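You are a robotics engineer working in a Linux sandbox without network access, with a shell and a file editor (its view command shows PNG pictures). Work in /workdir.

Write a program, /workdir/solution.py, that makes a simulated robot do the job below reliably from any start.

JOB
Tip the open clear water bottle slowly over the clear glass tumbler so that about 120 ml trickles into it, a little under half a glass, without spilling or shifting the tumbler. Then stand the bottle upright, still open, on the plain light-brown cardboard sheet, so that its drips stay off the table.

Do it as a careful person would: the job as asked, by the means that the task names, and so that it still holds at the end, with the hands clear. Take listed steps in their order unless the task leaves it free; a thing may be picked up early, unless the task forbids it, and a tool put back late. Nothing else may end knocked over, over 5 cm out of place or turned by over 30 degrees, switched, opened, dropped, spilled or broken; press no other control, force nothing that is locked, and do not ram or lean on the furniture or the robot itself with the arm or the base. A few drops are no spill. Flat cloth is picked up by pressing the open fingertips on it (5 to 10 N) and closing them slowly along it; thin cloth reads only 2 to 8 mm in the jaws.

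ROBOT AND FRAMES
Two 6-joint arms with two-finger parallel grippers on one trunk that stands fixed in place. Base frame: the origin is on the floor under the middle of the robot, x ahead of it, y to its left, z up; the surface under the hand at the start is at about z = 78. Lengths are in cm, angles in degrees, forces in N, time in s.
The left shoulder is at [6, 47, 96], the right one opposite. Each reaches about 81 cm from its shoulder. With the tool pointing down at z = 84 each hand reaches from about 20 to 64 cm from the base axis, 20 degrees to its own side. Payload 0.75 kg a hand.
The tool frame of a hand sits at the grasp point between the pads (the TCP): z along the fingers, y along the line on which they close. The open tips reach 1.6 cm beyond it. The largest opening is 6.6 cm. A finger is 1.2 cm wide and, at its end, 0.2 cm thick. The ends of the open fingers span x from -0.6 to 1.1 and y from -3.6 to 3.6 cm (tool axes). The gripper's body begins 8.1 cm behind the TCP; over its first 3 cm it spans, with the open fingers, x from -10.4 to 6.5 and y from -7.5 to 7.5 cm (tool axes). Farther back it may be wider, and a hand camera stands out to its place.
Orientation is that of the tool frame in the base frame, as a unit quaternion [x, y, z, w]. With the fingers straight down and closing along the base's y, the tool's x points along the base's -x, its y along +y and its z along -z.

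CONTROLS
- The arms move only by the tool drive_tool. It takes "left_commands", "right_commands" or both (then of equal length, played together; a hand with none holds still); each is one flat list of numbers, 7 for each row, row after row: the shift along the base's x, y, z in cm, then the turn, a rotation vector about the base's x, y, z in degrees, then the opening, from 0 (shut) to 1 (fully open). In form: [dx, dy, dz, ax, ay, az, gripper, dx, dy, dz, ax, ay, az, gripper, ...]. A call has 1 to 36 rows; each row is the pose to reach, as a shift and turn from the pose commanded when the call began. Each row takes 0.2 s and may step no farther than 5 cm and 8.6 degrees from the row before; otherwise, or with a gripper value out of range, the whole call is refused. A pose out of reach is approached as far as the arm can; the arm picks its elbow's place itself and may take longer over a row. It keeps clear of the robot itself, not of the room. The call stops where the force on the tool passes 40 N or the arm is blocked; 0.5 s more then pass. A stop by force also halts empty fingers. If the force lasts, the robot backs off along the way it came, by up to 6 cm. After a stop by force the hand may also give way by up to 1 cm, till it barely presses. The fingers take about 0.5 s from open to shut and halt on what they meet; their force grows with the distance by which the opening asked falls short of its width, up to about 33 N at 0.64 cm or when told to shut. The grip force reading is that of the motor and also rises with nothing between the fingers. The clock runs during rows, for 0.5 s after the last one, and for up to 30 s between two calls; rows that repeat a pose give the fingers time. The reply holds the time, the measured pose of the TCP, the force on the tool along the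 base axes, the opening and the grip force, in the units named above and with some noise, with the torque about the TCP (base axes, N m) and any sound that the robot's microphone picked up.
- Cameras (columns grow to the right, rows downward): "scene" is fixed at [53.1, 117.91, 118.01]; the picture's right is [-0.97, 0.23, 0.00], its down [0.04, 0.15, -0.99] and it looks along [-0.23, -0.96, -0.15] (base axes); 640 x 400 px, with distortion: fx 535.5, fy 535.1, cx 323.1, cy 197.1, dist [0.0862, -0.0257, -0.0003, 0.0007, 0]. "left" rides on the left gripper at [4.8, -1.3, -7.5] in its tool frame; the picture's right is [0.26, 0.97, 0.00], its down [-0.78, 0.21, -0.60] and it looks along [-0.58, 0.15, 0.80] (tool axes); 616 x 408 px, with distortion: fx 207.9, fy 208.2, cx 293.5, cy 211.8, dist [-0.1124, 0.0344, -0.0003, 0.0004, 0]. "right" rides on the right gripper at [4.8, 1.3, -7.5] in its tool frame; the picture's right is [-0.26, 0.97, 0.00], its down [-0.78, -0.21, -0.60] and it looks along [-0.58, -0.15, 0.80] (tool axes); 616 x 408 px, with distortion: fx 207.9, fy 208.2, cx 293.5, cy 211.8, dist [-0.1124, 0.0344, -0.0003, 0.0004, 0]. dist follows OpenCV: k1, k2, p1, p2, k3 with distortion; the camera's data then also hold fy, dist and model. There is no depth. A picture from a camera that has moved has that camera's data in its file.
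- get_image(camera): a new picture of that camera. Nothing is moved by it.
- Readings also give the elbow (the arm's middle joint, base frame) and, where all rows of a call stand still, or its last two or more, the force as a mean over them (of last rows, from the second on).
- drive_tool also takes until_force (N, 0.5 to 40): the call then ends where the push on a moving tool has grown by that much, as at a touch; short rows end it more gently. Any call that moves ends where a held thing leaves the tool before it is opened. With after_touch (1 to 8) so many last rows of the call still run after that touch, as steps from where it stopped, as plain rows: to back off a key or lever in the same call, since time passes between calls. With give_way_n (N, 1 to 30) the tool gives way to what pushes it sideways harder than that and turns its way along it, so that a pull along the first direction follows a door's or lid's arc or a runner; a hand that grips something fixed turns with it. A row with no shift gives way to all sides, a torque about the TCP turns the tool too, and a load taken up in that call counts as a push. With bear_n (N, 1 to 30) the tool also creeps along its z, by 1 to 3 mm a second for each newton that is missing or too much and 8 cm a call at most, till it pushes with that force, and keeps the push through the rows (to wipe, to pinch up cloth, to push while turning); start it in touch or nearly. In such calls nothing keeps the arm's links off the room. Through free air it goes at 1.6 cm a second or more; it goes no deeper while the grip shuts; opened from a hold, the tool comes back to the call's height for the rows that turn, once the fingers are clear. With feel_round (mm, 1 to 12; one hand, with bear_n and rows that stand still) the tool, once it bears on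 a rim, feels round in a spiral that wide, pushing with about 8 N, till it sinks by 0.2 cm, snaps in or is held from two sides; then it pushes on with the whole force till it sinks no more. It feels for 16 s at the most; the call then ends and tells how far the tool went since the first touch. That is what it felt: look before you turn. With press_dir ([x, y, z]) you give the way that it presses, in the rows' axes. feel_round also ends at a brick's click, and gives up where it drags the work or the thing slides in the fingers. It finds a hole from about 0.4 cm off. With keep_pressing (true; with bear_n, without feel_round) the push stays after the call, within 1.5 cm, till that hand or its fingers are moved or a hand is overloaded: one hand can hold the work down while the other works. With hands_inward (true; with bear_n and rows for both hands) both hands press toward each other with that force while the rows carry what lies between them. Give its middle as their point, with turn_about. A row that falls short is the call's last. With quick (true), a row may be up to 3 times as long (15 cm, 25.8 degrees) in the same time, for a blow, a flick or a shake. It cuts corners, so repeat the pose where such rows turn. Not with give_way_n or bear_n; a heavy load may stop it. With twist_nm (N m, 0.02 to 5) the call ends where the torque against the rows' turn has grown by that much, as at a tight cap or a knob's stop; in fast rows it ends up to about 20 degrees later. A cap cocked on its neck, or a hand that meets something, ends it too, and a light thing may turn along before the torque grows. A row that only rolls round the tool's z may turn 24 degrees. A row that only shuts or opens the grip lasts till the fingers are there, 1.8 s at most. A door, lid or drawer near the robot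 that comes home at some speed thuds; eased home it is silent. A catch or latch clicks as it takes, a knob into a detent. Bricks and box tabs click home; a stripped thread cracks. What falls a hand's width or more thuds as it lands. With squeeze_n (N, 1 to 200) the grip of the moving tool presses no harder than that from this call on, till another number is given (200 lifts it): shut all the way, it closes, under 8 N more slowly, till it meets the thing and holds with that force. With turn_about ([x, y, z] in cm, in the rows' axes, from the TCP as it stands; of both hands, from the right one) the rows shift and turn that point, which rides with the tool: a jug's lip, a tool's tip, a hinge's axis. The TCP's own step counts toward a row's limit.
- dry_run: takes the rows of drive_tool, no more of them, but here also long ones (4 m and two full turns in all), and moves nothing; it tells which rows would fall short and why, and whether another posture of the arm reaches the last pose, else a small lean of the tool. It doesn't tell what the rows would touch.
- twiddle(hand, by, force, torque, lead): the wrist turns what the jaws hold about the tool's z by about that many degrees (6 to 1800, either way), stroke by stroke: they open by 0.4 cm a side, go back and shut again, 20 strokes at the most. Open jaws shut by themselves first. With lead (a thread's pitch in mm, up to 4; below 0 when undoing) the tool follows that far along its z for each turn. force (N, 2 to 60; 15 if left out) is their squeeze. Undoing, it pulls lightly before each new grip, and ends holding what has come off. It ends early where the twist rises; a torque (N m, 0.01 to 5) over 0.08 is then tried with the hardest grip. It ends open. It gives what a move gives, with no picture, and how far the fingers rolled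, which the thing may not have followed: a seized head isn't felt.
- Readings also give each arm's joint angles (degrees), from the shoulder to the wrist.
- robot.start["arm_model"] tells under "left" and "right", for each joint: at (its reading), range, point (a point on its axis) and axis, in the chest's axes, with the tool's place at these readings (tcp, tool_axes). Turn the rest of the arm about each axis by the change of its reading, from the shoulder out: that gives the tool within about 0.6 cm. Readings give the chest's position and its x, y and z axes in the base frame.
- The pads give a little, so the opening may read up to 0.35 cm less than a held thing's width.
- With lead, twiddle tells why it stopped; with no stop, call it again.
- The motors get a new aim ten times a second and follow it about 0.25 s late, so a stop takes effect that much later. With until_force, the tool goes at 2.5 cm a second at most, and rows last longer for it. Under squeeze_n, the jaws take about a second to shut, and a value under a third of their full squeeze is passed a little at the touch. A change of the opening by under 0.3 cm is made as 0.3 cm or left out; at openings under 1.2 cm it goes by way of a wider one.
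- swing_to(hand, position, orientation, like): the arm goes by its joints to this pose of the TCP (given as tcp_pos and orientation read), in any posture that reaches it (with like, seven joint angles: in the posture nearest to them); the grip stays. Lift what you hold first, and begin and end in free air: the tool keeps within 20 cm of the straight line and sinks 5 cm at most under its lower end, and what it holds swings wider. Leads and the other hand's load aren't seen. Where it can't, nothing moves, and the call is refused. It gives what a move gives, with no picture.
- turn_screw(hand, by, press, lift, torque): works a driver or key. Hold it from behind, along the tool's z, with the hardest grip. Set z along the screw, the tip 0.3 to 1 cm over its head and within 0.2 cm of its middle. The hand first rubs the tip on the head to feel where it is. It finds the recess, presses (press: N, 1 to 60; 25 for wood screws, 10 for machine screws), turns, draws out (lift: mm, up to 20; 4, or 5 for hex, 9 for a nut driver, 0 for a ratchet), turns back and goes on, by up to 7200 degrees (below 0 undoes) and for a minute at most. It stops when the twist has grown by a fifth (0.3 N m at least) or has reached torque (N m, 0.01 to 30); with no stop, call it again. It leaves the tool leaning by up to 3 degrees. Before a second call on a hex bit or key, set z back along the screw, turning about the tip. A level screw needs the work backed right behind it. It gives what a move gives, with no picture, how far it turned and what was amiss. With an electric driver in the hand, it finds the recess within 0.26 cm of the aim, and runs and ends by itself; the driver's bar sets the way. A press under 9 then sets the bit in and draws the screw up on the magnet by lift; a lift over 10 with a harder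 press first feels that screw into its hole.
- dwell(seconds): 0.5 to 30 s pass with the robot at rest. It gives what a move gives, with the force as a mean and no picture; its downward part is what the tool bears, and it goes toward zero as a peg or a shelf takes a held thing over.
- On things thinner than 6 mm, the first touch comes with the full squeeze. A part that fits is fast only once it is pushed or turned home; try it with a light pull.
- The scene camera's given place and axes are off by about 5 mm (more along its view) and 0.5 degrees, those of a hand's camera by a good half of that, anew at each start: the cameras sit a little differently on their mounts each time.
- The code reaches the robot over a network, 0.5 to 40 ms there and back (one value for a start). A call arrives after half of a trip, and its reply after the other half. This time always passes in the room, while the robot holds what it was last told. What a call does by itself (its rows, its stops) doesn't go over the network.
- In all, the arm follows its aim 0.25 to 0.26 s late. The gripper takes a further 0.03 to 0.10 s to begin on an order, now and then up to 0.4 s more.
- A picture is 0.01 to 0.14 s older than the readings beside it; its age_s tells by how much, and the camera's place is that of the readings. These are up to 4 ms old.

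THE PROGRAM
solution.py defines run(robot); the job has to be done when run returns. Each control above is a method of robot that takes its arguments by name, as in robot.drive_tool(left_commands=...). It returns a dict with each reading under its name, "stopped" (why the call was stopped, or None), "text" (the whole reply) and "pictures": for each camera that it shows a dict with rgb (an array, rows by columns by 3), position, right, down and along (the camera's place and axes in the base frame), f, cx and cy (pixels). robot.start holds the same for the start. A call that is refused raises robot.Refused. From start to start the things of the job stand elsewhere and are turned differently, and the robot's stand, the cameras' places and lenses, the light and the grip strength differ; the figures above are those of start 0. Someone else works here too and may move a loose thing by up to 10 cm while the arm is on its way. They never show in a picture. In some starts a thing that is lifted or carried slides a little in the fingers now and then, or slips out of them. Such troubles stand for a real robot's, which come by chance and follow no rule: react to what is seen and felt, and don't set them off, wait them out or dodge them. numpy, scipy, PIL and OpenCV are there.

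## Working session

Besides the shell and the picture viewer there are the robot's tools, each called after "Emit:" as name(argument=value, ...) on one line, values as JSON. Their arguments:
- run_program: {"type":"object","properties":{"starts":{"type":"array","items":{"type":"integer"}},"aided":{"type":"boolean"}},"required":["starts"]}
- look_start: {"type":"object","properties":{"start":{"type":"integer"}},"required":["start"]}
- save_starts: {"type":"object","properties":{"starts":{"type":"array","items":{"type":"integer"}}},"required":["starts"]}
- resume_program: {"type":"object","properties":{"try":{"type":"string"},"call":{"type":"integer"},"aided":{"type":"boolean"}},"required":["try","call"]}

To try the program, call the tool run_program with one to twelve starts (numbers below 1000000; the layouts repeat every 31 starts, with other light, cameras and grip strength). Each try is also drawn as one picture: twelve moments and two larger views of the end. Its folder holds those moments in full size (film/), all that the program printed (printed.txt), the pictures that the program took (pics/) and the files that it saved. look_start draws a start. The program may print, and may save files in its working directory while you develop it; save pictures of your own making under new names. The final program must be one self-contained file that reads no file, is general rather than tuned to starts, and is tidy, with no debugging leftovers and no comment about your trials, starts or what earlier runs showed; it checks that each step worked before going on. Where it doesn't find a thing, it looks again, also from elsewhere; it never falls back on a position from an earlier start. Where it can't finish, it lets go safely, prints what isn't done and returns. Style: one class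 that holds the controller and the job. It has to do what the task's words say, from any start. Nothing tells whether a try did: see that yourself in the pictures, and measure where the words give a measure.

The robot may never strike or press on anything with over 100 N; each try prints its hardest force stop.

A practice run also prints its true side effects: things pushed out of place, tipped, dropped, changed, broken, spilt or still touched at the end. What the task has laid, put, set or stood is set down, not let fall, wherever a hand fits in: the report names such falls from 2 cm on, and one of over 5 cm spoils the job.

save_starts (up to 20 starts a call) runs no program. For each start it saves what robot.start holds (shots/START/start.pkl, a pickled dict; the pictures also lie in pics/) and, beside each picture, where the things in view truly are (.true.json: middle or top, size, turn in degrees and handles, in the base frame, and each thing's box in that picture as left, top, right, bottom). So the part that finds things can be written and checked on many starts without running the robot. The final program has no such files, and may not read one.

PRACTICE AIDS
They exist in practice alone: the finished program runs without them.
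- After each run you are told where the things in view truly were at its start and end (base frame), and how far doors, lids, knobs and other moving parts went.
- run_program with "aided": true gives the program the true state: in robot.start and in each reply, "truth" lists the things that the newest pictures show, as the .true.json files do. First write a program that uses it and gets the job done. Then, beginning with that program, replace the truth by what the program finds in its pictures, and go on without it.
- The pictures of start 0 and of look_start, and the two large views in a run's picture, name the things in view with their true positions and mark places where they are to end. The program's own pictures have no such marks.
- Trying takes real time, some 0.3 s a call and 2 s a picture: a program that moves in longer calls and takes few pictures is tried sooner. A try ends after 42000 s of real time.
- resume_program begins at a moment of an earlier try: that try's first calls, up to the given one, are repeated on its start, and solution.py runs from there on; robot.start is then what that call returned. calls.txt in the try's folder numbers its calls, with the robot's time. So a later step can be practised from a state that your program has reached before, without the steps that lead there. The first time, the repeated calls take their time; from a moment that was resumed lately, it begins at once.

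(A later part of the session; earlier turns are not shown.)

```bash
cd /workdir; wc -l src/*.py; cat build.sh; cat src/a_head.py; cat sm.sh; ls runs 2>/dev/null | tail -5; ls
```

```text
  133 src/a_head.py
  221 src/b_vision.py
  303 src/c_find.py
  224 src/d_plan.py
  650 src/e_job.py
 1531 total
#!/bin/bash
# build.sh [dev file]
cd /workdir
if [ -z "$1" ]; then cat src/[a-z]_*.py > solution.py; else cat src/[a-z]_*.py devlib.py "$@" > solution.py; fi
python3 -c "import ast;ast.parse(open('solution.py').read())" && wc -l solution.py
"""Pour about 120 ml from the water bottle into the tumbler, then stand the bottle on the cardboard.

One hand takes the bottle from the side and tips it by rolling its wrist. The other hand's camera
watches the bottle's mouth and the water level. Lengths are in cm, angles in degrees, volumes in ml.
"""
from contextlib import suppress
from types import SimpleNamespace

import cv2
import numpy as np
from scipy import ndimage
from scipy.spatial.transform import Rotation

UP = np.array([0.0, 0.0, 1.0])
CIRCLE = np.array([[np.cos(a), np.sin(a), 0.0] for a in np.radians(np.arange(0, 360, 45))])
TABLE = 78.0
SIDES = {"left": 1, "right": -1}

# The bottle, from its foot up.
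BOTTLE_RADIUS, BOTTLE_HEIGHT = 3.2, 21.3
LABEL_LOW, LABEL_HIGH = 6.25, 11.3
RING_RADIUS, RING_HEIGHT = 1.5, 19.95
MOUTH_RADIUS = 1.2

# The tumbler; its inside is a cone.
RIM_RADIUS, RIM_HEIGHT = 3.85, 9.2
FLOOR_RADIUS, FLOOR_HEIGHT = 3.34, 1.2
BASE_RADIUS = 3.37
INNER_RIM_RADIUS = 3.7

# The sheet. Tints are the logarithms of green and of blue over red; the sheet's is given over the wood's.
SHEET_HALF, SHEET_THICKNESS = np.array([11.5, 7.9]), 0.2
WOOD_TINT, SHEET_TINT = np.array([-0.31, -0.68]), np.array([0.14, 0.21])

TOPS = {"bottle": BOTTLE_HEIGHT, "tumbler": RIM_HEIGHT, "sheet": SHEET_THICKNESS}

# The arms.
UPPER_ARM, FOREARM, WRIST_TO_TCP, ELBOW_OFFSET = 30.6, 30.0, 20.0, 11.3
# Outline of a finger as its camera sees it: tool x, distance out from the pad, tool z.
FINGER = np.array([[-0.77, 0.0, -2.0], [-0.06, 0.0, 1.6], [0.91, 0.0, 1.6], [1.35, 1.37, -1.0]])
# The hand as balls: tool x, y, z and radius.
HAND = np.array([[0, 3.6, 0, 1], [0, -3.6, 0, 1], [0, 5, -5, 2], [0, -5, -5, 2], [0, 6, -9.5, 2],
                 [0, -6, -9.5, 2], [5.1, 1.5, -7.5, 1.6], [5.1, -1.5, -7.5, 1.6], [-8, 0, -9.5, 3],
                 [0, 0, -14, 4], [0, 0, -20, 4.5]])
BEAM_FRONT, BEAM_TOP = 18.0, 83.3  # the beam that carries the arms

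# The way of doing the job.
AMOUNT, LEEWAY = 120.0, 14.0
GRIP_HEIGHT, GRIP_PITCH, SQUEEZE = 9.5, 12.0, 20.0
GRIP_AHEAD = 0.1  # of the bottle's axis from the TCP; held deeper, it creeps into the hand
LOST_GAP = 4.3  # the fingers come closer than this only without the bottle's body between them
STAND_OFF, SLOPE = 14.0, 0.3  # from this far the hand goes in to the bottle, and this steeply down
LIFTING_SPAN = 49.0  # with the wrist much farther out than this, the shoulder cannot lift the full bottle
BEARING = 11.0  # N: the downward reading at which the hand takes over most of the bottle's weight
CARRY_HEIGHT, CLEAR_HEIGHT = 4.5, 12.5  # of the bottle's foot: as a rule, and while the tumbler is out of sight
HIGH = 113.0  # the hand clears everything on the table at this height
READY_TILT, POUR_TILT, MAX_TILT = 60.0, 82.0, 92.0
LIP_BEFORE_MIDDLE, LIP_OVER_RIM = 0.8, 3.6  # at POUR_TILT
BLIND_TILT = 5.5  # the most to tip on while water runs and its level doesn't show
GAUGE_FACTOR = 1.04  # the level shows a little lower than it is
TRICKLE, STOPPING_TIME = 6.0, 0.3  # ml a second; how long the stream runs on when it is to stop

# Where to search, and the poses to search from: x, y to the hand's own side, z, yaw, pitch.
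AREA = np.array([16.0, -48.0]), np.array([70.0, 40.0])
SURVEYS = [[(26, 17, 113, 0, 88), (29, 17, 117, -14, 62)],
           [(24, 28, 113, -35, 92), (38, 12, 116, 0, 80), (36, 24, 115, -40, 60)],
           [(22, 12, 115, 20, 85), (30, 12, 116, 15, 55), (44, 20, 113, -20, 75)]]
LOOKOUTS = [(0, 20), (40, 14), (-40, 14), (0, 30), (0, 10)]  # for one thing: swerve and distance
PARKED = (27, 34, 115, -25, 70)

# The estimate: each arm's joint offsets, then x and y of each thing.
SLOTS = {"left": slice(0, 7), "right": slice(7, 14),
         "bottle": slice(14, 16), "tumbler": slice(16, 18), "sheet": slice(18, 20)}
JOINT_ERRORS = np.array([0.9, 1.0, 0.0, 1.2, 2.8, 2.0, 2.4])


class Failure(Exception):
    """A step of the job cannot be finished."""


class Setback(Failure):
    """The bottle has to be taken anew."""


# ---------------------------------------------------------------- geometry

def unit(v):
    return v / np.linalg.norm(v, axis=-1, keepdims=True)


def heading(angle):
    """The level unit vector with this azimuth."""
    return np.array([np.cos(np.radians(angle)), np.sin(np.radians(angle)), 0.0])


def azimuth(v):
    return np.degrees(np.arctan2(v[1], v[0]))


def at_height(point, z):
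    return np.array([point[0], point[1], z])


def apart(a, b):
    """Distance of two points as seen from above."""
    return np.hypot(a[0] - b[0], a[1] - b[1])


def turn(vector):
    return Rotation.from_rotvec(vector, degrees=True).as_matrix()


def turn_between(start, end):
    return Rotation.from_matrix(end @ start.T).as_rotvec(degrees=True)


def tilt(axis):
    return np.degrees(np.arccos(np.clip(axis[2], -1, 1)))


def tool_frame(yaw, pitch):
    """Tool axes for fingers that point along yaw and dip by pitch, with the camera below them."""
    along = heading(yaw) * np.cos(np.radians(pitch)) - UP * np.sin(np.radians(pitch))
    across = heading(yaw + 90)
    return np.stack([np.cross(across, along), across, along], axis=1)


def spokes(axis, toward, angles):
    """Unit vectors square to the axis, at these angles from the side that faces `toward`."""
    front = unit(toward - axis * (toward @ axis))
    angles = np.radians(angles)[:, None]
    return np.cos(angles) * front + np.sin(angles) * np.cross(axis, front)

#!/bin/bash
# one line of oddities per run
for d in $(ls -d /workdir/runs/$1_start* | sort -t t -k3 -n); do r=$(basename $d)
echo "$r: $(grep -h 'STOP\|SHORT\|RAISED\|-> False\|close_in -> None\|reach_for_bottle -> None\|come_alongside -> None' $d/say.txt | sed -E 's/^\[([0-9]+) [0-9.]+\]/\1/; s/np.float64//g; s/ gap .*//; s/row [0-9]+ .*(force|blocked).*/\1/; s/[][{}()'"'"':,]//g; s/ move//; s/-> //; s/ +/ /g' | cut -c1-50 | head -${2:-9} | tr '\n' ';')"
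done
025_start77
025_start81
025_start82
025_start84
025_start87
avg.py
build.sh
common.py
crop.py
dev1.py
dev2.py
dev3.py
dev4.py
dev5.py
devlib.py
e1.py
e2.py
e3.py
e4.py
ed.py
exp1.py
exp2.py
exp3.py
exp4.py
explib.py
fits.pkl
model.json
mont.py
obs.pkl
ov.py
pics
reach.py
runs
shots
sm.sh
solution.py
src
src_v1
src_v2
ss.sh
start0
t1.py
t10.py
t11.py
t12.py
t13.py
t14.py
t15.py
t16.py
t17.py
t18.pkl
t18.py
t19.py
t2.py
t20.py
t21.py
t22.py
t23.py
t24.py
t25.py
t26.py
t27.py
t28.py
t29.py
t3.py
t30.py
t31.py
t32.py
t33.py
t34.py
t35.py
t36.py
t37.py
t38.py
t39.py
t4.py
t40.py
t41.py
t42.py
t43.py
t44.py
t45.py
t46.py
t47.py
t5.py
t6.py
t7.py
t8.py
t9.py
tbl.py
tq.py
tr.sh
view
vis.py
z1.py
```

```bash
cd /workdir; cat src/e_job.py | head -520
```

```text
# ---------------------------------------------------------------- the robot and its job

class Pourer:
    """Drives both arms, keeps an estimate of where things are, and does the job step by step."""

    def __init__(self, robot):
        self.robot, self.reading = robot, robot.start
        self.models = robot.start["arm_model"]
        self.chest = np.array(robot.start["chest position"])
        self.shoulders = {hand: self.chest + self.models[hand]["point"][1] for hand in SIDES}
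        self.opening = {hand: 1.0 for hand in SIDES}
        self.mounts = {hand: find_mount(robot.start["pictures"][hand], *self.raw_pose(hand), self.gap(hand))
                       for hand in SIDES}
        self.state = np.zeros(20)
        self.cover = np.diag(np.r_[JOINT_ERRORS, JOINT_ERRORS, np.full(6, 30.0)] ** 2)
        self.sheet_yaw = 0.0
        self.hand = self.watcher = None  # the hand that pours, and the one that looks on
        self.tried = {hand: [] for hand in SIDES}  # directions from which the bottle could not be taken
        self.grip = None  # the held bottle's foot and axis in the tool's frame
        self.stand = None  # the spot from which it was lifted, and the hand's direction there
        self.level = FLOOR_HEIGHT  # of the water in the tumbler
        self.brink = 72.0  # from this tilt on the water is soon to come

    # ------------------------------------------------------------ readings and the estimate

    def raw_pose(self, hand):
        return (np.array(self.reading[hand + "_tcp_pos"]),
                Rotation.from_quat(self.reading[hand + "_orientation"]).as_matrix())

    def gap(self, hand):
        return self.reading[hand + "_finger_gap"]

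    def joints(self, hand):
        axes, points = joint_lines(self.models[hand], self.reading[hand + "_joint angles"])
        return axes, points + self.chest

    def corrected(self, hand, position, rotation):
        """A pose as the motors give it, set right by the estimated joint offsets."""
        axes, points = self.joints(hand)
        offsets = self.state[SLOTS[hand]]
        return (position + np.radians(offsets) @ np.cross(axes, position - points),
                turn(offsets @ axes) @ rotation)

    def pose(self, hand):
        return self.corrected(hand, *self.raw_pose(hand))

    def place(self, name):
        return at_height(self.state[SLOTS[name]], TABLE)

    def look(self, hand):
        picture = self.robot.get_image(camera=hand)["pictures"][hand]
        mount = self.mounts[hand]
        tool = camera_axes(picture).T @ mount.axes
        pose = self.corrected(hand, picture["position"] - tool @ mount.given, tool)
        shot = make_shot(picture, mount, *pose, self.gap(hand))
        shot.hand, shot.joints, shot.state, shot.level = hand, self.joints(hand), self.state.copy(), self.level
        return shot

    def sway(self, hand, joints, point):
        """How a point that is reckoned from this hand moves with each entry of the estimate."""
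        slopes = np.zeros((3, len(self.state)))
        slopes[:, SLOTS[hand]] = np.radians(np.cross(joints[0], point - joints[1])).T
        return slopes

    def update(self, slopes, wanted):
        """A Kalman step toward slopes @ state = wanted, in units of the noise, unless that is unlikely."""
        surprise = wanted - slopes @ self.state
        spread = np.linalg.inv(slopes @ self.cover @ slopes.T + np.eye(len(wanted)))
        if surprise @ spread @ surprise > 30:
            return False
        gain = self.cover @ slopes.T @ spread
        self.state = self.state + gain @ surprise
        self.cover = self.cover - gain @ slopes @ self.cover
        return True

    def loosen(self, name, amount):
        self.cover[SLOTS[name], SLOTS[name]] += np.diag(np.ones_like(self.state[SLOTS[name]]) * amount ** 2)

    def learn(self, shot, name, fit):
        """Take in one sighting of a thing that stands on the table, also if it has been moved."""
        weights = sight_weights(fit.point - shot.position, fit.depth_noise)
        leaning = np.zeros((2, len(self.state)))
        leaning[:, SLOTS[shot.hand]] = np.cross(shot.joints[0], fit.axis).T[:2]
        slopes = np.vstack([weights @ self.sway(shot.hand, shot.joints, fit.point), leaning / 2])
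        wanted = slopes @ shot.state + np.r_[weights @ ((TABLE + fit.height) * UP - fit.point),
                                             -np.degrees(fit.axis[:2]) / 2]
        slopes[:3, SLOTS[name]] = -weights[:, :2]
        self.loosen(shot.hand, 0.06 * JOINT_ERRORS)
        if not self.update(slopes, wanted):
            cover = self.cover.copy()
            self.loosen(name, 20.0)
            if not self.update(slopes, wanted):
                self.cover = cover
                return False
        if name == "sheet":
            self.sheet_yaw = fit.yaw
        return True

    def spot(self, shot, name):
        """Look for a thing at and round its last place, and take in where it is now."""
        fit = find_near(shot, name, self.place(name))
        return fit is not None and self.learn(shot, name, fit)

    def held_bottle(self):
        position, rotation = self.pose(self.hand)
        return position + rotation @ self.grip.foot, rotation @ self.grip.axis

    # ------------------------------------------------------------ moving

    def send(self, rows, **options):
        commands = {hand + "_commands": np.c_[steps, np.full(len(steps), self.opening[hand])].ravel().tolist()
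                    for hand, steps in rows.items()}
        self.reading = self.robot.drive_tool(**commands, **options)
        if self.grip is not None and self.gap(self.hand) < LOST_GAP:
            raise Setback("the bottle has left the fingers")
        return self.reading["stopped"]

    def drive(self, paths, **options):
        """Play a row of poses for each hand, as steps from where that hand is measured to be."""
        now = {hand: self.pose(hand) for hand in paths}
        return self.send({hand: [np.r_[p - now[hand][0], turn_between(now[hand][1], r)] for p, r in path]
                          for hand, path in paths.items()}, **options)

    def way_to(self, hand, goal):
        """How far the hand is from a pose; 2.5 degrees count as a centimetre."""
        position, rotation = self.pose(hand)
        return max(np.linalg.norm(goal[0] - position), np.linalg.norm(turn_between(rotation, goal[1])) / 2.5)

    def move(self, goals, step=3.0, leg=12, within=1.0):
        """Go straight to a pose for each hand, by `step` a row and `leg` rows a call."""
        stops = tries = 0
        rest = max(self.way_to(*item) for item in goals.items())
        while rest > within and tries < 4:
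            rows = int(np.ceil(rest / step))
            shares = np.r_[np.arange(1, rows + 1) / rows, 1][:leg + 1 if rows <= leg else leg]
            stopped = self.drive({hand: between(self.pose(hand), goal, shares) for hand, goal in goals.items()})
            stops += bool(stopped)
            if stops > 4:
                raise Setback("an arm was stopped")
            before, rest = rest, max(self.way_to(*item) for item in goals.items())
            tries = 0 if stopped else tries + (rows <= leg or rest > before - step)
        return rest <= within

    def rise(self, hand):
        """Go straight up; a hand held level keeps its wrist bent by ceasing to dip."""
        position, rotation = self.pose(hand)
        if self.posture(hand) < 0:
            rotation = tool_frame(azimuth(rotation[:, 2]), -5)
        if position[2] < HIGH - 3:
            self.move({hand: (at_height(position, HIGH), rotation)}, within=2.5)

    def swing(self, hand, position, rotation):
        """Change between the postures with the wrist bent down and up, high over the table."""
        angles = arm_joints(self.shoulders[hand], position, rotation)[0]
        like = np.insert(angles, 2, 0.0) * [-SIDES[hand], 1, 1, 1, -SIDES[hand], 1, -SIDES[hand]]
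        self.reading = self.robot.swing_to(hand=hand, position=position.tolist(), like=like.tolist(),
                                           orientation=Rotation.from_matrix(rotation).as_quat().tolist())
        self.loosen(hand, 0.3 * JOINT_ERRORS)

    def posture(self, hand):
        """1 with the wrist bent down, -1 with it bent up, 0 with the elbow or the forearm turned over."""
        elbow, roll, bend = self.reading[hand + "_joint angles"][3:6]
        return np.sign(bend) * (elbow > ELBOW_OFFSET + 3 and abs(roll) < 120)

    def go_over(self, hand, position, rotation, bend=1):
        """Bring the empty hand to this pose's place, high over the table."""
        self.rise(hand)
        position = at_height(position, max(position[2], HIGH))
        if self.posture(hand) != bend:
            outward = azimuth(position - self.shoulders[hand])
            spot = at_height(self.shoulders[hand] + 42 * heading(outward), HIGH)
            self.swing(hand, spot, tool_frame(outward, 60 if bend > 0 else 0))
        self.move({hand: (position, rotation)}, within=2.0)

    def roll(self, angle, rows):
        """Tip the bottle on by this angle, or back, with the wrist alone."""
        axis = self.raw_pose(self.hand)[1][:, 2] * SIDES[self.hand]
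        return self.send({self.hand: [np.r_[0, 0, 0, share * angle * axis]
                                      for share in np.arange(1, rows + 1) / rows]})

    def nudge(self, goal, rows, **options):
        """One short call toward a pose, with the hand that pours."""
        path = between(self.pose(self.hand), goal, np.arange(1, rows + 1) / rows)
        return self.drive({self.hand: path}, **options)

    def bearing(self):
        return -self.reading[self.hand + "_wrist_force"][2]

    def take_up_slack(self):
        """Urge the hand upward till it is about to rise; else the shoulder sticks and the hand dips."""
        start, rotation = self.pose(self.hand)
        for _ in range(5):
            self.nudge((at_height(start, self.pose(self.hand)[0][2] + 1), rotation), 2)
            if self.pose(self.hand)[0][2] > start[2] + 0.3 or self.bearing() > BEARING:
                break

    def set_fingers(self, opening):
        self.opening[self.hand] = opening
        self.send({self.hand: np.zeros((4, 6))}, squeeze_n=SQUEEZE)

    @staticmethod
    def side_pose(hand, x, y, z, yaw, pitch):
        return np.array([x, y * SIDES[hand], z], float), tool_frame(yaw * SIDES[hand], pitch)

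    # ------------------------------------------------------------ finding the things

    def survey(self, sought):
        """Look over the table with both hands, from more places if need be, till these things are found.
        The others are looked for round their last places."""
        for hand in SIDES:
            self.rise(hand)
            if self.posture(hand) != 1:
                self.go_over(hand, *self.side_pose(hand, *PARKED))
        seen = {name: [] for name in FINDERS}
        for poses in SURVEYS:
            for pose in poses:
                self.move({hand: self.side_pose(hand, *pose) for hand in SIDES}, within=2.0)
                for shot in [self.look(hand) for hand in SIDES]:
                    for name, finder in FINDERS.items():
                        fit = finder(shot, *AREA) if name in sought else find_near(shot, name, self.place(name))
                        seen[name] += [(shot, fit)] if fit is not None else []
            agreed = {name: agreeing(sightings) for name, sightings in seen.items()}
            if all(len(agreed[name]) > 1 for name in sought):
                break
        for name, group in agreed.items():
            if name in sought or len(group) > 1:
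                self.loosen(name, 20.0)
                if not any([self.learn(shot, name, fit) for shot, fit in group]):
                    raise Failure(f"the {name} was not found")

    def choose_hand(self):
        """Give the bottle to the arm that can best take it, pour and set it down."""
        def cost(hand):
            shoulder, tumbler = self.shoulders[hand], self.place("tumbler")
            return (side_approach(shoulder, self.place("bottle"), tumbler, STAND_OFF, self.tried[hand])[0]
                    + 2 * plan_pour(shoulder, usual_grip(), -SIDES[hand], tumbler)[0] * (not self.filled())
                    + plan_place(shoulder, self.place("sheet"), self.sheet_yaw, tumbler)[0])

        self.hand, self.watcher = sorted(SIDES, key=cost)

    def pouring_arm(self):
        """The pouring arm with its hand and what that holds, as balls."""
        position, rotation = self.pose(self.hand)
        corners = [self.shoulders[self.hand], self.reading[self.hand + "_elbow"],
                   position - WRIST_TO_TCP * rotation[:, 2]]
        links = np.vstack([np.linspace(start, end, 7) for start, end in zip(corners, corners[1:])])
        hand = HAND if self.grip is None else np.vstack([HAND, bottle_balls(self.grip, (3, 8, 13, 18))])
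        return np.vstack([np.c_[links, np.full(len(links), 4.0)],
                          np.c_[position + hand[:, :3] @ rotation.T, hand[:, 3]]])

    def watch(self, points, target, distance, elevation, toward, lowest=0.0):
        """Put the watching hand where it has these points in view."""
        hand = self.watcher
        pose = plan_look(self.shoulders[hand], self.mounts[hand], self.pouring_arm(), points, target,
                         distance, elevation, toward, lowest)
        self.go_over(hand, *pose)
        self.move({hand: pose}, within=2.0 if lowest else 0.8)

    def glimpse(self, name, swerve=0, distance=20):
        """Look down on a thing with the watching hand. False if it isn't seen."""
        place = self.place(name)
        points = place + np.vstack([(12 if name == "sheet" else 8) * CIRCLE, 4 * CIRCLE + TOPS[name] * UP])
        self.watch(points, place, distance, 0.0, azimuth(place - self.shoulders[self.watcher]) + swerve, HIGH)
        return self.spot(self.look(self.watcher), name)

    def locate(self, name):
        """Look for a thing from one side after another till it is seen."""
        if not any(self.glimpse(name, *lookout) for lookout in LOOKOUTS):
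            raise Failure(f"the {name} was not found")

    def moved(self, places):
        """Look with the watching hand whether one of these things has left its place."""
        shot = self.look(self.watcher)
        for name in places:
            self.spot(shot, name)
        return self.elsewhere(places)

    def elsewhere(self, places):
        return any(apart(place, self.place(name)) > 2.0 for name, place in places.items())

    def places(self, *names):
        return {name: self.place(name) for name in names}

    # ------------------------------------------------------------ taking and carrying the bottle

    def reach_for_bottle(self):
        """Come down behind the bottle. Gives the approach's direction."""
        hand, places = self.hand, self.places("bottle", "tumbler")
        _, yaw = side_approach(self.shoulders[hand], places["bottle"], places["tumbler"], STAND_OFF, self.tried[hand])
        position = behind(places["bottle"] + GRIP_HEIGHT * UP, heading(yaw), STAND_OFF)
        self.go_over(self.watcher, *self.side_pose(self.watcher, *PARKED))
        self.go_over(hand, position, tool_frame(yaw, 0), -1)
        for height in (105.0, 98.0, position[2] + 0.5):
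            if self.moved(places):
                raise Setback("things have been moved")
            self.move({hand: (at_height(position, height), tool_frame(yaw, GRIP_PITCH))}, 2.0, 5, 1.2)
        return yaw

    def close_in(self, yaw):
        """Steer the open fingers round the bottle by the hand's own camera. Gives the grip, or None."""
        hand = self.hand
        stages = [STAND_OFF, 9.0, 5.5, 3.4, 1.7, GRIP_AHEAD]
        fit, sightings = None, []
        for _ in range(16):
            shot = self.look(hand)
            fit = fit and fit_bottle(shot, fit.foot, fit.axis, 0.5, 1.5)
            if fit is None or fit.label < 0.3:
                fit = seek_bottle(shot, self.place("bottle"))
            if fit.label < 0.3 or apart(fit.foot, self.place("bottle")) > 5:
                return None
            sightings.append((shot, fit))
            middle, axis = fit.foot + GRIP_HEIGHT * fit.axis, fit.axis
            rotation = turn(np.degrees(np.cross(UP, axis))) @ tool_frame(yaw, GRIP_PITCH)
            way = unit(np.cross(rotation[:, 1], axis))
            ahead = way @ (middle - shot.tcp)
            aside, above = np.array([rotation[:, 1], axis]) @ (behind(middle, way, ahead) - shot.tcp)
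            lined_up = abs(aside) < max(0.25, 0.1 * ahead) and abs(above) < max(0.6, 0.2 * ahead)
            if lined_up and ahead < GRIP_AHEAD + 0.5:
                for seen, found in sightings[:2]:
                    self.learn(seen, "bottle", found)
                return grip_of(shot, fit)
            back = max([s for s in stages if s < ahead - 1.0] + stages[-1:]) if lined_up else max(ahead, stages[-1])
            goal = behind(middle, way, back), rotation
            rows = int(np.ceil(self.way_to(hand, goal)))
            if self.drive({hand: between(self.pose(hand), goal, np.r_[np.arange(1, rows + 1) / rows, 1])}):
                return None
        return None

    def back_off(self, distance):
        """Draw the open hand straight back and a little up."""
        self.take_up_slack()
        start, rotation = self.pose(self.hand)
        way = unit(at_height(rotation[:, 2], 0))
        for done in [d for d in (1.0, 2.0, 3.5) if d < distance] + [distance]:
            self.move({self.hand: (behind(start, way, done), rotation)}, 1.0, 4, 0.5 if done < 4 else 1.5)

    def measure_grip(self):
        """See how the bottle lies in the fingers now. False if it can't be made out."""
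        fit = fit_grip(self.look(self.hand), self.grip, self.gap(self.hand))
        self.grip = fit or self.grip
        return fit is not None

    def check_grip(self):
        if not self.measure_grip():
            raise Setback("the bottle does not show in the fingers")

    def require_good_grip(self):
        if not grip_is_good(self.grip):
            raise Setback("the bottle has slid in the fingers")

    def upright(self, yaw):
        """Tool axes that point along yaw and hold the bottle upright."""
        rotation = tool_frame(yaw, GRIP_PITCH)
        return turn(np.degrees(np.cross(rotation @ self.grip.axis, UP))) @ rotation

    def holding_at(self, foot, yaw):
        rotation = self.upright(yaw)
        return foot - rotation @ self.grip.foot, rotation

    def holding_yaw(self):
        return azimuth(self.pose(self.hand)[1][:, 2])

    def lift(self):
        """Lift the bottle off the table. One that is too far out is first drawn nearer, barely touching."""
        start, rotation = self.pose(self.hand)
        shift = plan_slide(self.shoulders[self.hand], start, rotation, self.grip, self.place("tumbler"))
        self.take_up_slack()
        for _ in range(12 if shift.any() else 0):
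            position = self.pose(self.hand)[0]
            rest = at_height(start + shift - position, 0)
            if rest @ unit(shift) < 0.7 or not grip_is_good(self.grip):
                break
            lighten = np.clip((BEARING - self.bearing()) / 6, -0.3, 0.8)
            self.nudge((position + 1.5 * unit(rest) + lighten * UP, rotation), 3)
            self.check_grip()
        self.stand = self.held_bottle()[0], azimuth(rotation[:, 2])
        for height in (2.0, CARRY_HEIGHT):
            self.require_good_grip()
            self.move({self.hand: self.holding_at(at_height(self.stand[0], TABLE + height), self.stand[1])}, 1.0, 3)
            self.check_grip()
        if self.held_bottle()[0][2] < TABLE + CARRY_HEIGHT / 2:
            raise Setback("the bottle could not be lifted")

    def take_bottle(self):
        self.choose_hand()
        yaw = self.reach_for_bottle()
        grip = self.close_in(yaw)
        if grip is None:
            self.tried[self.hand].append(yaw)
            ahead = (self.place("bottle") - self.pose(self.hand)[0]) @ heading(yaw)
            self.back_off(max(9.0 - ahead, 1.0))
            raise Setback("the fingers could not be brought round the bottle")
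        self.set_fingers(0.0)
        self.grip, self.stand = grip, None
        self.check_grip()
        self.lift()

    def hold_at_height(self, height):
        foot = at_height(self.held_bottle()[0], TABLE + height)
        self.move({self.hand: self.holding_at(foot, self.holding_yaw())}, 1.0, 4)

    def carry(self, foot, yaw, places, height=CARRY_HEIGHT):
        """Carry the upright bottle till its foot hangs over a spot. False if a thing moves meanwhile."""
        self.hold_at_height(height)
        hand, goal = self.hand, self.holding_at(at_height(foot, TABLE + height), yaw)
        stops = plan_carry(self.shoulders[hand], self.pose(hand), goal, self.grip, self.place("tumbler"))
        legs = [(position + rotation @ self.grip.foot, azimuth(rotation[:, 2]))
                for position, rotation in waypoints(stops, 8.0)]
        for leg in legs:
            self.move({hand: self.holding_at(*leg)}, 1.2, 4, 1.0 if leg is legs[-1] else 2.0)
            self.check_grip()
            if self.moved(places):
                return False
        if apart(self.held_bottle()[0], foot) > 2.5:
            raise Setback("the arm does not reach far enough with the bottle")
        return True

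    # ------------------------------------------------------------ pouring
    # The estimate rests from the moment that `scene` is made: all is then measured in the watcher's pictures.

    def tipped(self):
        return tilt(self.held_bottle()[1])

    def pouring_pose(self, yaw, angle, rim):
        upright, sense = self.upright(yaw), -SIDES[self.hand]
        return pour_position(upright, self.grip, sense, rim), rolled(upright, self.grip, sense, angle)

    def come_alongside(self, attempt):
        """Bring the upright bottle beside the tumbler and the watcher opposite it. Gives what that sees."""
        height = CARRY_HEIGHT if self.glimpse("tumbler") else CLEAR_HEIGHT
        places = self.places("tumbler")
        rim = places["tumbler"] + RIM_HEIGHT * UP
        _, yaw = plan_pour(self.shoulders[self.hand], self.grip, -SIDES[self.hand], places["tumbler"])
        position, rotation = self.pouring_pose(yaw, POUR_TILT, rim)
        if not self.carry(position + self.upright(yaw) @ self.grip.foot, yaw, places, height):
            return None
        points = places["tumbler"] + np.vstack([3.5 * CIRCLE, 4 * CIRCLE + RIM_HEIGHT * UP, 2.5 * CIRCLE + 17 * UP])
        self.watch(points, rim, 20.0, 19.0, azimuth(-rotation @ self.grip.axis) + (0, 0, 40, -40)[attempt % 4])
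        if not self.spot(self.look(self.watcher), "tumbler"):
            self.locate("tumbler")
            return None
        if self.elsewhere(places):
            return None
        self.require_good_grip()
        self.hold_at_height(CARRY_HEIGHT)
        tumbler = confirm_tumbler(self.look(self.watcher), self.place("tumbler"))
        return tumbler and SimpleNamespace(tumbler=tumbler, yaw=yaw, offset=np.zeros(3), level=self.level, view=None)

    def sight_mouth(self, shot, scene):
        """Follow the ring at the bottle's neck: how far it is, across the view, from its reckoned place."""
        foot, axis = self.held_bottle()
        expected = foot + RING_HEIGHT * axis + scene.offset
        centre, match = fit_ring(shot, expected, axis)
        if match > 0.15:
            ray = unit(centre - shot.position)
            seen = centre - foot - RING_HEIGHT * axis
            scene.offset = seen - ray * (ray @ seen)
        return match > 0.15

    def lip_is_safe(self, scene):
        lip = lip_of(*self.held_bottle()) + scene.offset - scene.tumbler.point
        return np.hypot(*lip[:2]) < 2.3 + 0.06 * max(POUR_TILT - 7 - self.tipped(), 0) and lip[2] > 1.5

    def aim(self, scene):
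        """Tip the bottle to just short of pouring, with its mouth over the tumbler."""
        def pose(angle):
            return self.pouring_pose(scene.yaw, angle, scene.tumbler.point - scene.offset)

        self.move({self.hand: (self.pose(self.hand)[0], pose(READY_TILT - 15)[1])}, 1.2, 6)
        for _ in range(4):
            self.move({self.hand: pose(READY_TILT)}, 0.8, 6, 0.4)
            self.measure_grip()
            self.require_good_grip()
            shot = self.look(self.watcher)
            if not self.sight_mouth(shot, scene) or not still_there(shot, scene.tumbler):
                return False
            if self.way_to(self.hand, pose(READY_TILT)) < 0.6:
                break
        return self.lip_is_safe(scene)

    def gauge(self, shot, scene, rise=1.5):
        """Read the water's level, which can only have risen by so much. False if it doesn't show."""
        levels = np.arange(max(self.level - 0.4, scene.level + 0.1), self.level + rise, 0.05)
        level, share = water_level(wall_view(shot, scene.tumbler), scene.view, np.r_[scene.level, levels])
        if share > 0.2:
            self.level = level
        return share > 0.2

    def poured(self):
        return volume_at(self.level) * GAUGE_FACTOR

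    def trickle(self, scene):
        """Tip the bottle on little by little, and back when enough has run out. False if it is cut short."""
        history, dry, flowing, enough, last_seen = [], None, False, False, 0.0
        while self.tipped() < MAX_TILT and not enough:
            shot = self.look(self.watcher)
            self.sight_mouth(shot, scene)
            if not self.lip_is_safe(scene) or not still_there(shot, scene.tumbler):
                break
            if scene.view is None:
                scene.view = wall_view(shot, scene.tumbler)
            shows, grey = self.gauge(shot, scene), floor_greyness(shot, scene.tumbler)
            history.append((self.reading["time_s"], self.poured()))
            volume, rate = trend(history[-5:])
            enough = volume + STOPPING_TIME * rate >= AMOUNT
            if dry is None or self.tipped() < self.brink:
                dry = grey
            if shows or not flowing:
                last_seen = self.tipped()
            flowing = flowing or grey > dry + 0.03 or volume > history[0][1] + 6
            self.trace(shot, scene, grey - dry, rate, shows)
            if self.tipped() > last_seen + BLIND_TILT:
                break
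            if not flowing:
                self.roll(1.5 if self.tipped() < self.brink else 0.6, 1)
            elif not enough:
                wanted = np.clip((AMOUNT - volume) / 5, TRICKLE / 2, TRICKLE)
                self.roll(np.clip(0.1 * wanted - 0.06 * rate, 0, 0.5) if shows else 0.3, 1)
```

```bash
cd /workdir; sed -n 520,700p src/e_job.py; cat src/d_plan.py
```

```text
                self.roll(np.clip(0.1 * wanted - 0.06 * rate, 0, 0.5) if shows else 0.3, 1)
        reached = self.tipped()
        self.roll(-12, 3)
        self.roll(READY_TILT - self.tipped(), 6)
        self.reading = self.robot.dwell(seconds=2.0)
        shot = self.look(self.watcher)
        gauged = scene.view is not None and still_there(shot, scene.tumbler) and self.gauge(shot, scene, 3.0)
        self.brink = max(self.brink, reached - 4)
        return gauged and enough

    def trace(self, *values):
        pass

    def right_bottle(self):
        """Bring the tipped bottle upright, at carrying height."""
        upright = self.upright(self.holding_yaw())
        position = at_height(self.pose(self.hand)[0], TABLE + CARRY_HEIGHT - (upright @ self.grip.foot)[2])
        position += plan_slide(self.shoulders[self.hand], position, upright, self.grip, self.place("tumbler"))
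        if self.tipped() > READY_TILT - 15:
            self.move({self.hand: (position, rolled(upright, self.grip, -SIDES[self.hand], READY_TILT - 15))}, 1.0, 3)
        self.move({self.hand: (position, upright)}, 1.5, 6)

    def filled(self):
        return self.poured() >= AMOUNT - LEEWAY

    def pour(self):
        for attempt in range(6):
            scene = self.come_alongside(attempt)
            if scene is None:
                continue
            while not self.filled() and self.aim(scene) and self.trickle(scene):
                pass
            self.right_bottle()
            self.check_grip()
            if self.filled():
                return
        raise Failure("the water could not be poured")

    # ------------------------------------------------------------ setting the bottle down

    def set_down(self, foot, yaw):
        """Lower the bottle till the table carries it, let go and draw back."""
        with suppress(Setback):
            self.move({self.hand: self.holding_at(at_height(foot, TABLE + 2.0), yaw)}, 0.8, 3, 0.5)
        stalls = 0
        for _ in range(20):
            height = self.held_bottle()[0][2]
            stopped = self.drive({self.hand: [self.holding_at(at_height(foot, height - s), yaw) for s in (0.25, 0.5)]})
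            sunk = height - self.held_bottle()[0][2]
            stalls = stalls + 1 if sunk < 0.12 and height < TABLE + 1.5 else 0
            if stalls == 3 or stopped or height < TABLE - 2.0:
                break
        self.let_go()

    def let_go(self):
        self.state[SLOTS["bottle"]] = self.held_bottle()[0][:2]
        self.loosen("bottle", 2.0)
        self.grip = None
        self.set_fingers(1.0)
        self.back_off(9.0)

    def stand_bottle(self):
        self.glimpse("sheet")
        for _ in range(4):
            places = self.places("sheet")
            _, foot, yaw = plan_place(self.shoulders[self.hand], places["sheet"], self.sheet_yaw, self.place("tumbler"))
            if self.carry(foot, yaw, places):
                self.locate("sheet")
                if not self.elsewhere(places):
                    return self.set_down(foot, yaw)
        raise Failure("the bottle could not be brought to the sheet")

    def on_sheet(self):
        self.spot(self.look(self.watcher), "sheet")
        offset = (self.place("bottle") - self.place("sheet")) @ turn(self.sheet_yaw * UP)[:, :2]
        return (np.abs(offset) < SHEET_HALF - BOTTLE_RADIUS + 0.3).all()

    # ------------------------------------------------------------ the whole job

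    def put_away(self):
        """If the bottle is still in the hand, stand it where it stood, or else where it is."""
        if self.grip is not None and self.gap(self.hand) > LOST_GAP:
            with suppress(Failure):
                if self.tipped() > 20:
                    self.right_bottle()
                if self.stand and apart(self.stand[0], self.held_bottle()[0]) > 2.5:
                    self.carry(*self.stand, {})
            with suppress(Setback):
                self.set_down(self.held_bottle()[0], self.holding_yaw())
        if self.grip is not None:
            with suppress(Setback):
                self.let_go()

    def withdraw(self):
        if self.hand is not None:
            self.go_over(self.watcher, *self.side_pose(self.watcher, *PARKED))
            self.rise(self.hand)

    def do_job(self):
        self.survey(["bottle", "tumbler", "sheet"])
        for _ in range(8):
            try:
                self.take_bottle()
                if not self.filled():
                    self.pour()
                self.stand_bottle()
                self.locate("bottle")
            except Setback as setback:
                print(f"Starting anew: {setback}.")
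                self.put_away()
                self.survey(["bottle"])
            if self.filled() and self.on_sheet():
                return
        raise Failure("too many setbacks")

    def run(self):
        try:
            self.do_job()
            print(f"Poured about {self.poured():.0f} ml; the bottle stands on the sheet.")
        except (Failure, self.robot.Refused) as trouble:
            print(f"Not done: {trouble}. About {self.poured():.0f} ml are in the tumbler, "
                  "and the bottle is not known to stand on the sheet.")
        try:
            self.put_away()
            self.withdraw()
        except (Failure, self.robot.Refused) as trouble:
            print(f"The hands could not be drawn back: {trouble}")


def run(robot):
    Pourer(robot).run()

# ---------------------------------------------------------------- planning

def arm_joints(shoulder, position, rotation):
    """Waist, shoulder, elbow and the three wrist angles for a pose, and the wrist's distance."""
    wrist = position - WRIST_TO_TCP * rotation[:, 2] - shoulder
    span = np.linalg.norm(wrist)
    rise_angle = np.degrees(np.arcsin(wrist[2] / span))
    half_bend = np.degrees(np.arccos(min(span / (UPPER_ARM + FOREARM), 1.0)))
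    dip = half_bend - rise_angle
    upper = 90 - rise_angle - half_bend - ELBOW_OFFSET
    m = tool_frame(azimuth(wrist), dip).T @ rotation
    side = 1.0 if m[0, 2] >= 0 else -1.0
    wrist_angles = np.degrees([np.arctan2(side * m[1, 2], side * m[0, 2]),
                               side * np.arccos(np.clip(m[2, 2], -1, 1)),
                               np.arctan2(side * m[2, 1], -side * m[2, 0])])
    return np.r_[azimuth(wrist), upper, 90 + dip - upper, wrist_angles], span


def strain(shoulder, position, rotation, bend):
    """How awkward a pose is with the wrist bent down (bend 1) or up (-1); over 5 it won't do."""
    angles, span = arm_joints(shoulder, position, rotation)
    closeness = apart(position - WRIST_TO_TCP * rotation[:, 2], shoulder)
    excesses = [(span - 48) / 4.5, (span - 56.5) / 0.5, (26 - closeness) / 4.5, (min(angles[1], 75) - 62) / 5,
                (18 - bend * angles[4]) / 7, (abs(angles[4]) - 85) / 8,
                (abs(angles[3]) - 70) / 8, (abs(angles[5]) - 150) / 9]
    return sum(max(0.0, e) ** 2 for e in excesses)


def crowding(position, rotation, tumbler, balls=HAND, room=4.0):
    """How near the hand comes to the tumbler and the robot's beam; over 5 it won't do."""
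    centres = position + balls[:, :3] @ rotation.T
    gaps = [np.hypot(np.maximum(np.hypot(*(centres - tumbler).T[:2]) - RIM_RADIUS, 0),
                     np.maximum(centres[:, 2] - TABLE - RIM_HEIGHT, 0)),
            np.hypot(np.maximum(centres[:, 0] - BEAM_FRONT, 0), np.maximum(centres[:, 2] - BEAM_TOP, 0))]
    gaps = np.array([(gap - balls[:, 3]).min() for gap in gaps]) * [1, room / 2]
    return (np.maximum(room - gaps, 0) ** 2 + 100 * np.maximum(1 - gaps, 0) ** 2).sum()


def between(start, end, shares):
    """Poses on the straight way from one pose to another."""
    twist = turn_between(start[1], end[1])
    return [(start[0] + s * (end[0] - start[0]), turn(s * twist) @ start[1]) for s in shares]


def bottle_balls(grip, heights):
    return np.array([np.r_[grip.foot + height * grip.axis, BOTTLE_RADIUS] for height in heights])


def plan_slide(shoulder, position, rotation, grip, tumbler):
    """The shift along the table that brings a far bottle near enough to be lifted."""
    balls = np.vstack([HAND, bottle_balls(grip, [5])])

    def cost(shift):
        return (max(arm_joints(shoulder, position + shift, rotation)[1] - LIFTING_SPAN, 0) ** 2
                + 2 * max(crowding(position + share * shift, rotation, tumbler, balls) for share in (0.5, 1))
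                + np.linalg.norm(shift) / 2)

    if arm_joints(shoulder, position, rotation)[1] < LIFTING_SPAN + 1.8:
        return np.zeros(3)
    inward = azimuth(shoulder - position)
    shifts = [length * heading(inward + swerve) for length in range(0, 11, 2) for swerve in range(-60, 61, 15)]
    return min(shifts, key=cost)


def behind(point, way, distance):
    """The place on the hand's sloping way to a point that lies this far before it."""
    return point - distance * way + SLOPE * max(distance, 0) * UP


def side_approach(shoulder, foot, tumbler, back, tried=()):
    """The cost of the best direction from which to hold a bottle that stands at foot, and that direction."""
    def cost(yaw):
        rotation = tool_frame(yaw, GRIP_PITCH)
        spots = [behind(foot + GRIP_HEIGHT * UP, heading(yaw), d) for d in np.linspace(GRIP_AHEAD, back, 5)]
        return (max(strain(shoulder, p, rotation, -1) for p in spots)
                + max(crowding(p, rotation, tumbler) for p in spots) + ((yaw - radial) / 70) ** 2
                + sum(3 * np.exp(-((yaw - other) / 25) ** 2) for other in tried))

    radial = azimuth(foot - shoulder)
    return min((cost(yaw), yaw) for yaw in radial + np.arange(-80, 81, 10))


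def usual_grip():
    """The bottle's foot and axis in the tool's frame when it is held as planned."""
    rotation = tool_frame(0, GRIP_PITCH)
    return SimpleNamespace(foot=(GRIP_AHEAD * heading(0) - GRIP_HEIGHT * UP) @ rotation, axis=UP @ rotation)


def grip_of(shot, fit):
    return SimpleNamespace(foot=(fit.foot - shot.tcp) @ shot.tool, axis=fit.axis @ shot.tool)


def grip_is_good(grip):
    """Whether the bottle lies in the fingers nearly enough as planned to be tipped."""
    usual = usual_grip()
    slide = grip.foot - usual.foot + GRIP_HEIGHT * (grip.axis - usual.axis)
    return np.linalg.norm(slide) < 3.0 and grip.axis @ usual.axis > np.cos(np.radians(7.5))


def lip_of(foot, axis):
    """The lowest point of the bottle's mouth."""
    return foot + BOTTLE_HEIGHT * axis - MOUTH_RADIUS * unit(UP - axis * axis[2] + 1e-9)


def rolled(upright, grip, sense, angle):
    """The tool rolled about its fingers till the bottle is tipped by angle, to the left for sense 1."""
    rolls = np.arange(0.0, 125.0, 5.0)
    tilts = [tilt(upright @ turn([0, 0, -sense * roll]) @ grip.axis) for roll in rolls]
    return upright @ turn([0, 0, -sense * np.interp(angle, tilts[3:], rolls[3:])])


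def pour_position(upright, grip, sense, rim):
    """Where the TCP has to stay for the lip to pass over the middle of the rim."""
    rotation = rolled(upright, grip, sense, POUR_TILT)
    axis = rotation @ grip.axis
    goal = rim + LIP_OVER_RIM * UP - LIP_BEFORE_MIDDLE * unit(at_height(axis, 0))
    return goal - lip_of(rotation @ grip.foot, axis)


def plan_pour(shoulder, grip, sense, tumbler):
    """The best direction from which to hold the bottle for pouring, and its cost."""
    def cost(yaw):
        upright = tool_frame(yaw, GRIP_PITCH)
        position = pour_position(upright, grip, sense, at_height(tumbler, TABLE + RIM_HEIGHT))
        poses = [(at_height(position, TABLE + GRIP_HEIGHT + CARRY_HEIGHT), upright),
                 (position, rolled(upright, grip, sense, MAX_TILT))]
        too_far = max(arm_joints(shoulder, position, upright)[1] - LIFTING_SPAN, 0)
        return max(strain(shoulder, *pose, -1) for pose in poses) + (too_far / 2.5) ** 2 + ((yaw - radial) / 70) ** 2

    radial = azimuth(tumbler - shoulder)
    return min((cost(yaw), yaw) for yaw in radial + np.arange(-60, 61, 5))


def plan_place(shoulder, centre, sheet_yaw, tumbler):
    """The best spot on the sheet and direction for standing the bottle there, and their cost."""
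    sides = np.stack([heading(sheet_yaw), heading(sheet_yaw + 90)])
    toward = np.sign(sides @ (shoulder - centre))
    options = []
    for offset in [np.array([along, aside]) for along in (-3, 0, 2, 4, 6) for aside in (-1.5, 0, 1.5, 2.7)]:
        spot = centre + (offset * toward) @ sides
        cost, yaw = side_approach(shoulder, spot, tumbler, 7.0)
        options.append((cost + 6 * ((offset / (SHEET_HALF - BOTTLE_RADIUS)) ** 2).sum(), spot, yaw))
    return min(options, key=lambda option: option[0])


def waypoints(stops, spacing):
    """Poses at about this spacing on the way from the first stop through the others."""
    poses = []
    for start, end in zip(stops, stops[1:]):
        count = int(np.linalg.norm(end[0] - start[0]) / spacing) + 1
        poses += between(start, end, np.arange(1, count + 1) / count)
    return poses


def plan_carry(shoulder, start, end, grip, tumbler):
    """Stops by which the upright bottle gets past the tumbler: straight on, round it or over it."""
    balls = np.vstack([HAND, bottle_balls(grip, (0, 4, 8))])

    def cost(stops):
        poses = waypoints(stops, 2.5)
        spans = [arm_joints(shoulder, *pose)[1] for pose in poses]
        nearness = [crowding(*pose, tumbler, balls, 5.0) for pose in poses]
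        return (2 * max(nearness) + sum(nearness) / 2 + max(strain(shoulder, *pose, -1) for pose in poses) / 2
                + max(max(spans) - max(spans[-1], LIFTING_SPAN), 0) ** 2 + len(poses) / 8 + len(stops) / 2)

    def by_way_of(angles):
        points = [at_height(tumbler + 14 * heading(angle), end[0][2]) for angle in angles]
        lengths = np.cumsum([apart(a, b) for a, b in zip([start[0]] + points, points + [end[0]])])
        rotations = [rotation for _, rotation in between(start, end, lengths / lengths[-1])]
        return [start, *zip(points, rotations), end]

    high = TABLE + CLEAR_HEIGHT + 2 - (start[1] @ grip.foot)[2]
    over = [start, (at_height(start[0], high), start[1]), (at_height(end[0], high), end[1]), end]
    arcs = [[0], [0, 50], [0, -50], [0, 50, 100], [0, -50, -100]]
    rounds = [by_way_of(np.add(first, arc)) for first in range(0, 360, 30) for arc in arcs]
    return min([[start, end], over] + rounds, key=cost)


def hidden_share(camera, points, balls):
    """The share of the points that these balls hide from the camera; those behind the beam count thrice."""
    rays, centres = points - camera, balls[:, :3] - camera
    along = np.clip(centres @ rays.T / (rays ** 2).sum(1), 0, 1)
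    misses = np.linalg.norm(centres[:, None] - along[..., None] * rays, axis=-1) - balls[:, 3:]
    low = points[:, 2] < BEAM_TOP
    crossing = camera[0] + rays[low, 0] * (BEAM_TOP - camera[2]) / rays[low, 2]
    return ((misses.min(0) < 0).sum() + 3 * (crossing < BEAM_FRONT + 1).sum()) / len(points)


def plan_look(shoulder, mount, other_arm, points, target, distance, elevation, toward, lowest):
    """A tool pose that has the points in clear view, from about this far off the target, this steeply
    and in the direction `toward`. The TCP stays above `lowest`, and the hand off the other arm."""
    options = []
    for bearing in azimuth(target - shoulder) + np.arange(-40, 41, 20):
        for extra in (0, 2, 4, 7, 10, 14, 19, 25):
            camera = target + (distance + extra) * (np.tan(np.radians(elevation)) * UP - heading(bearing))
            camera[2] = max(camera[2], lowest + 4)
            room = np.linalg.norm(other_arm[:, :3] - camera - 5 * heading(bearing), axis=1) - other_arm[:, 3]
            wish = ((extra / 4) ** 2 + ((bearing - toward) / 30) ** 2 + (max(12 - room.min(), 0) / 1.5) ** 2
                    + 8 * hidden_share(camera, points, other_arm))
            for swerve in (-8, 0, 8):
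                for pitch in range(30, 100, 6):
                    rotation = tool_frame(bearing + swerve, pitch)
                    position = camera - rotation @ mount.position
                    margin = sample(mount.margins, project(mount.view, (points - position) @ rotation)[None]).min()
                    if margin > 0:
                        effort = max(strain(shoulder, at_height(position, z), rotation, 1)
                                     for z in (position[2], max(position[2], HIGH)))
                        options.append((wish + effort + (max(24 - margin, 0) / 8) ** 2, position, rotation))
    if not options:
        raise Failure("no place to watch from")
    return min(options, key=lambda option: option[0])[1:]


def joint_lines(model, angles):
    """Direction and a point of each joint's axis at these readings, in the chest's axes."""
    rotation, origin = np.eye(3), np.zeros(3)
    axes, points = [], []
    for at, angle, axis, point in zip(model["at"], angles, model["axis"], model["point"]):
        axes.append(rotation @ axis)
        points.append(rotation @ point + origin)
        step = turn((angle - at) * axes[-1])
        rotation, origin = step @ rotation, step @ (origin - points[-1]) + points[-1]
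    return np.array(axes), np.array(points)
```

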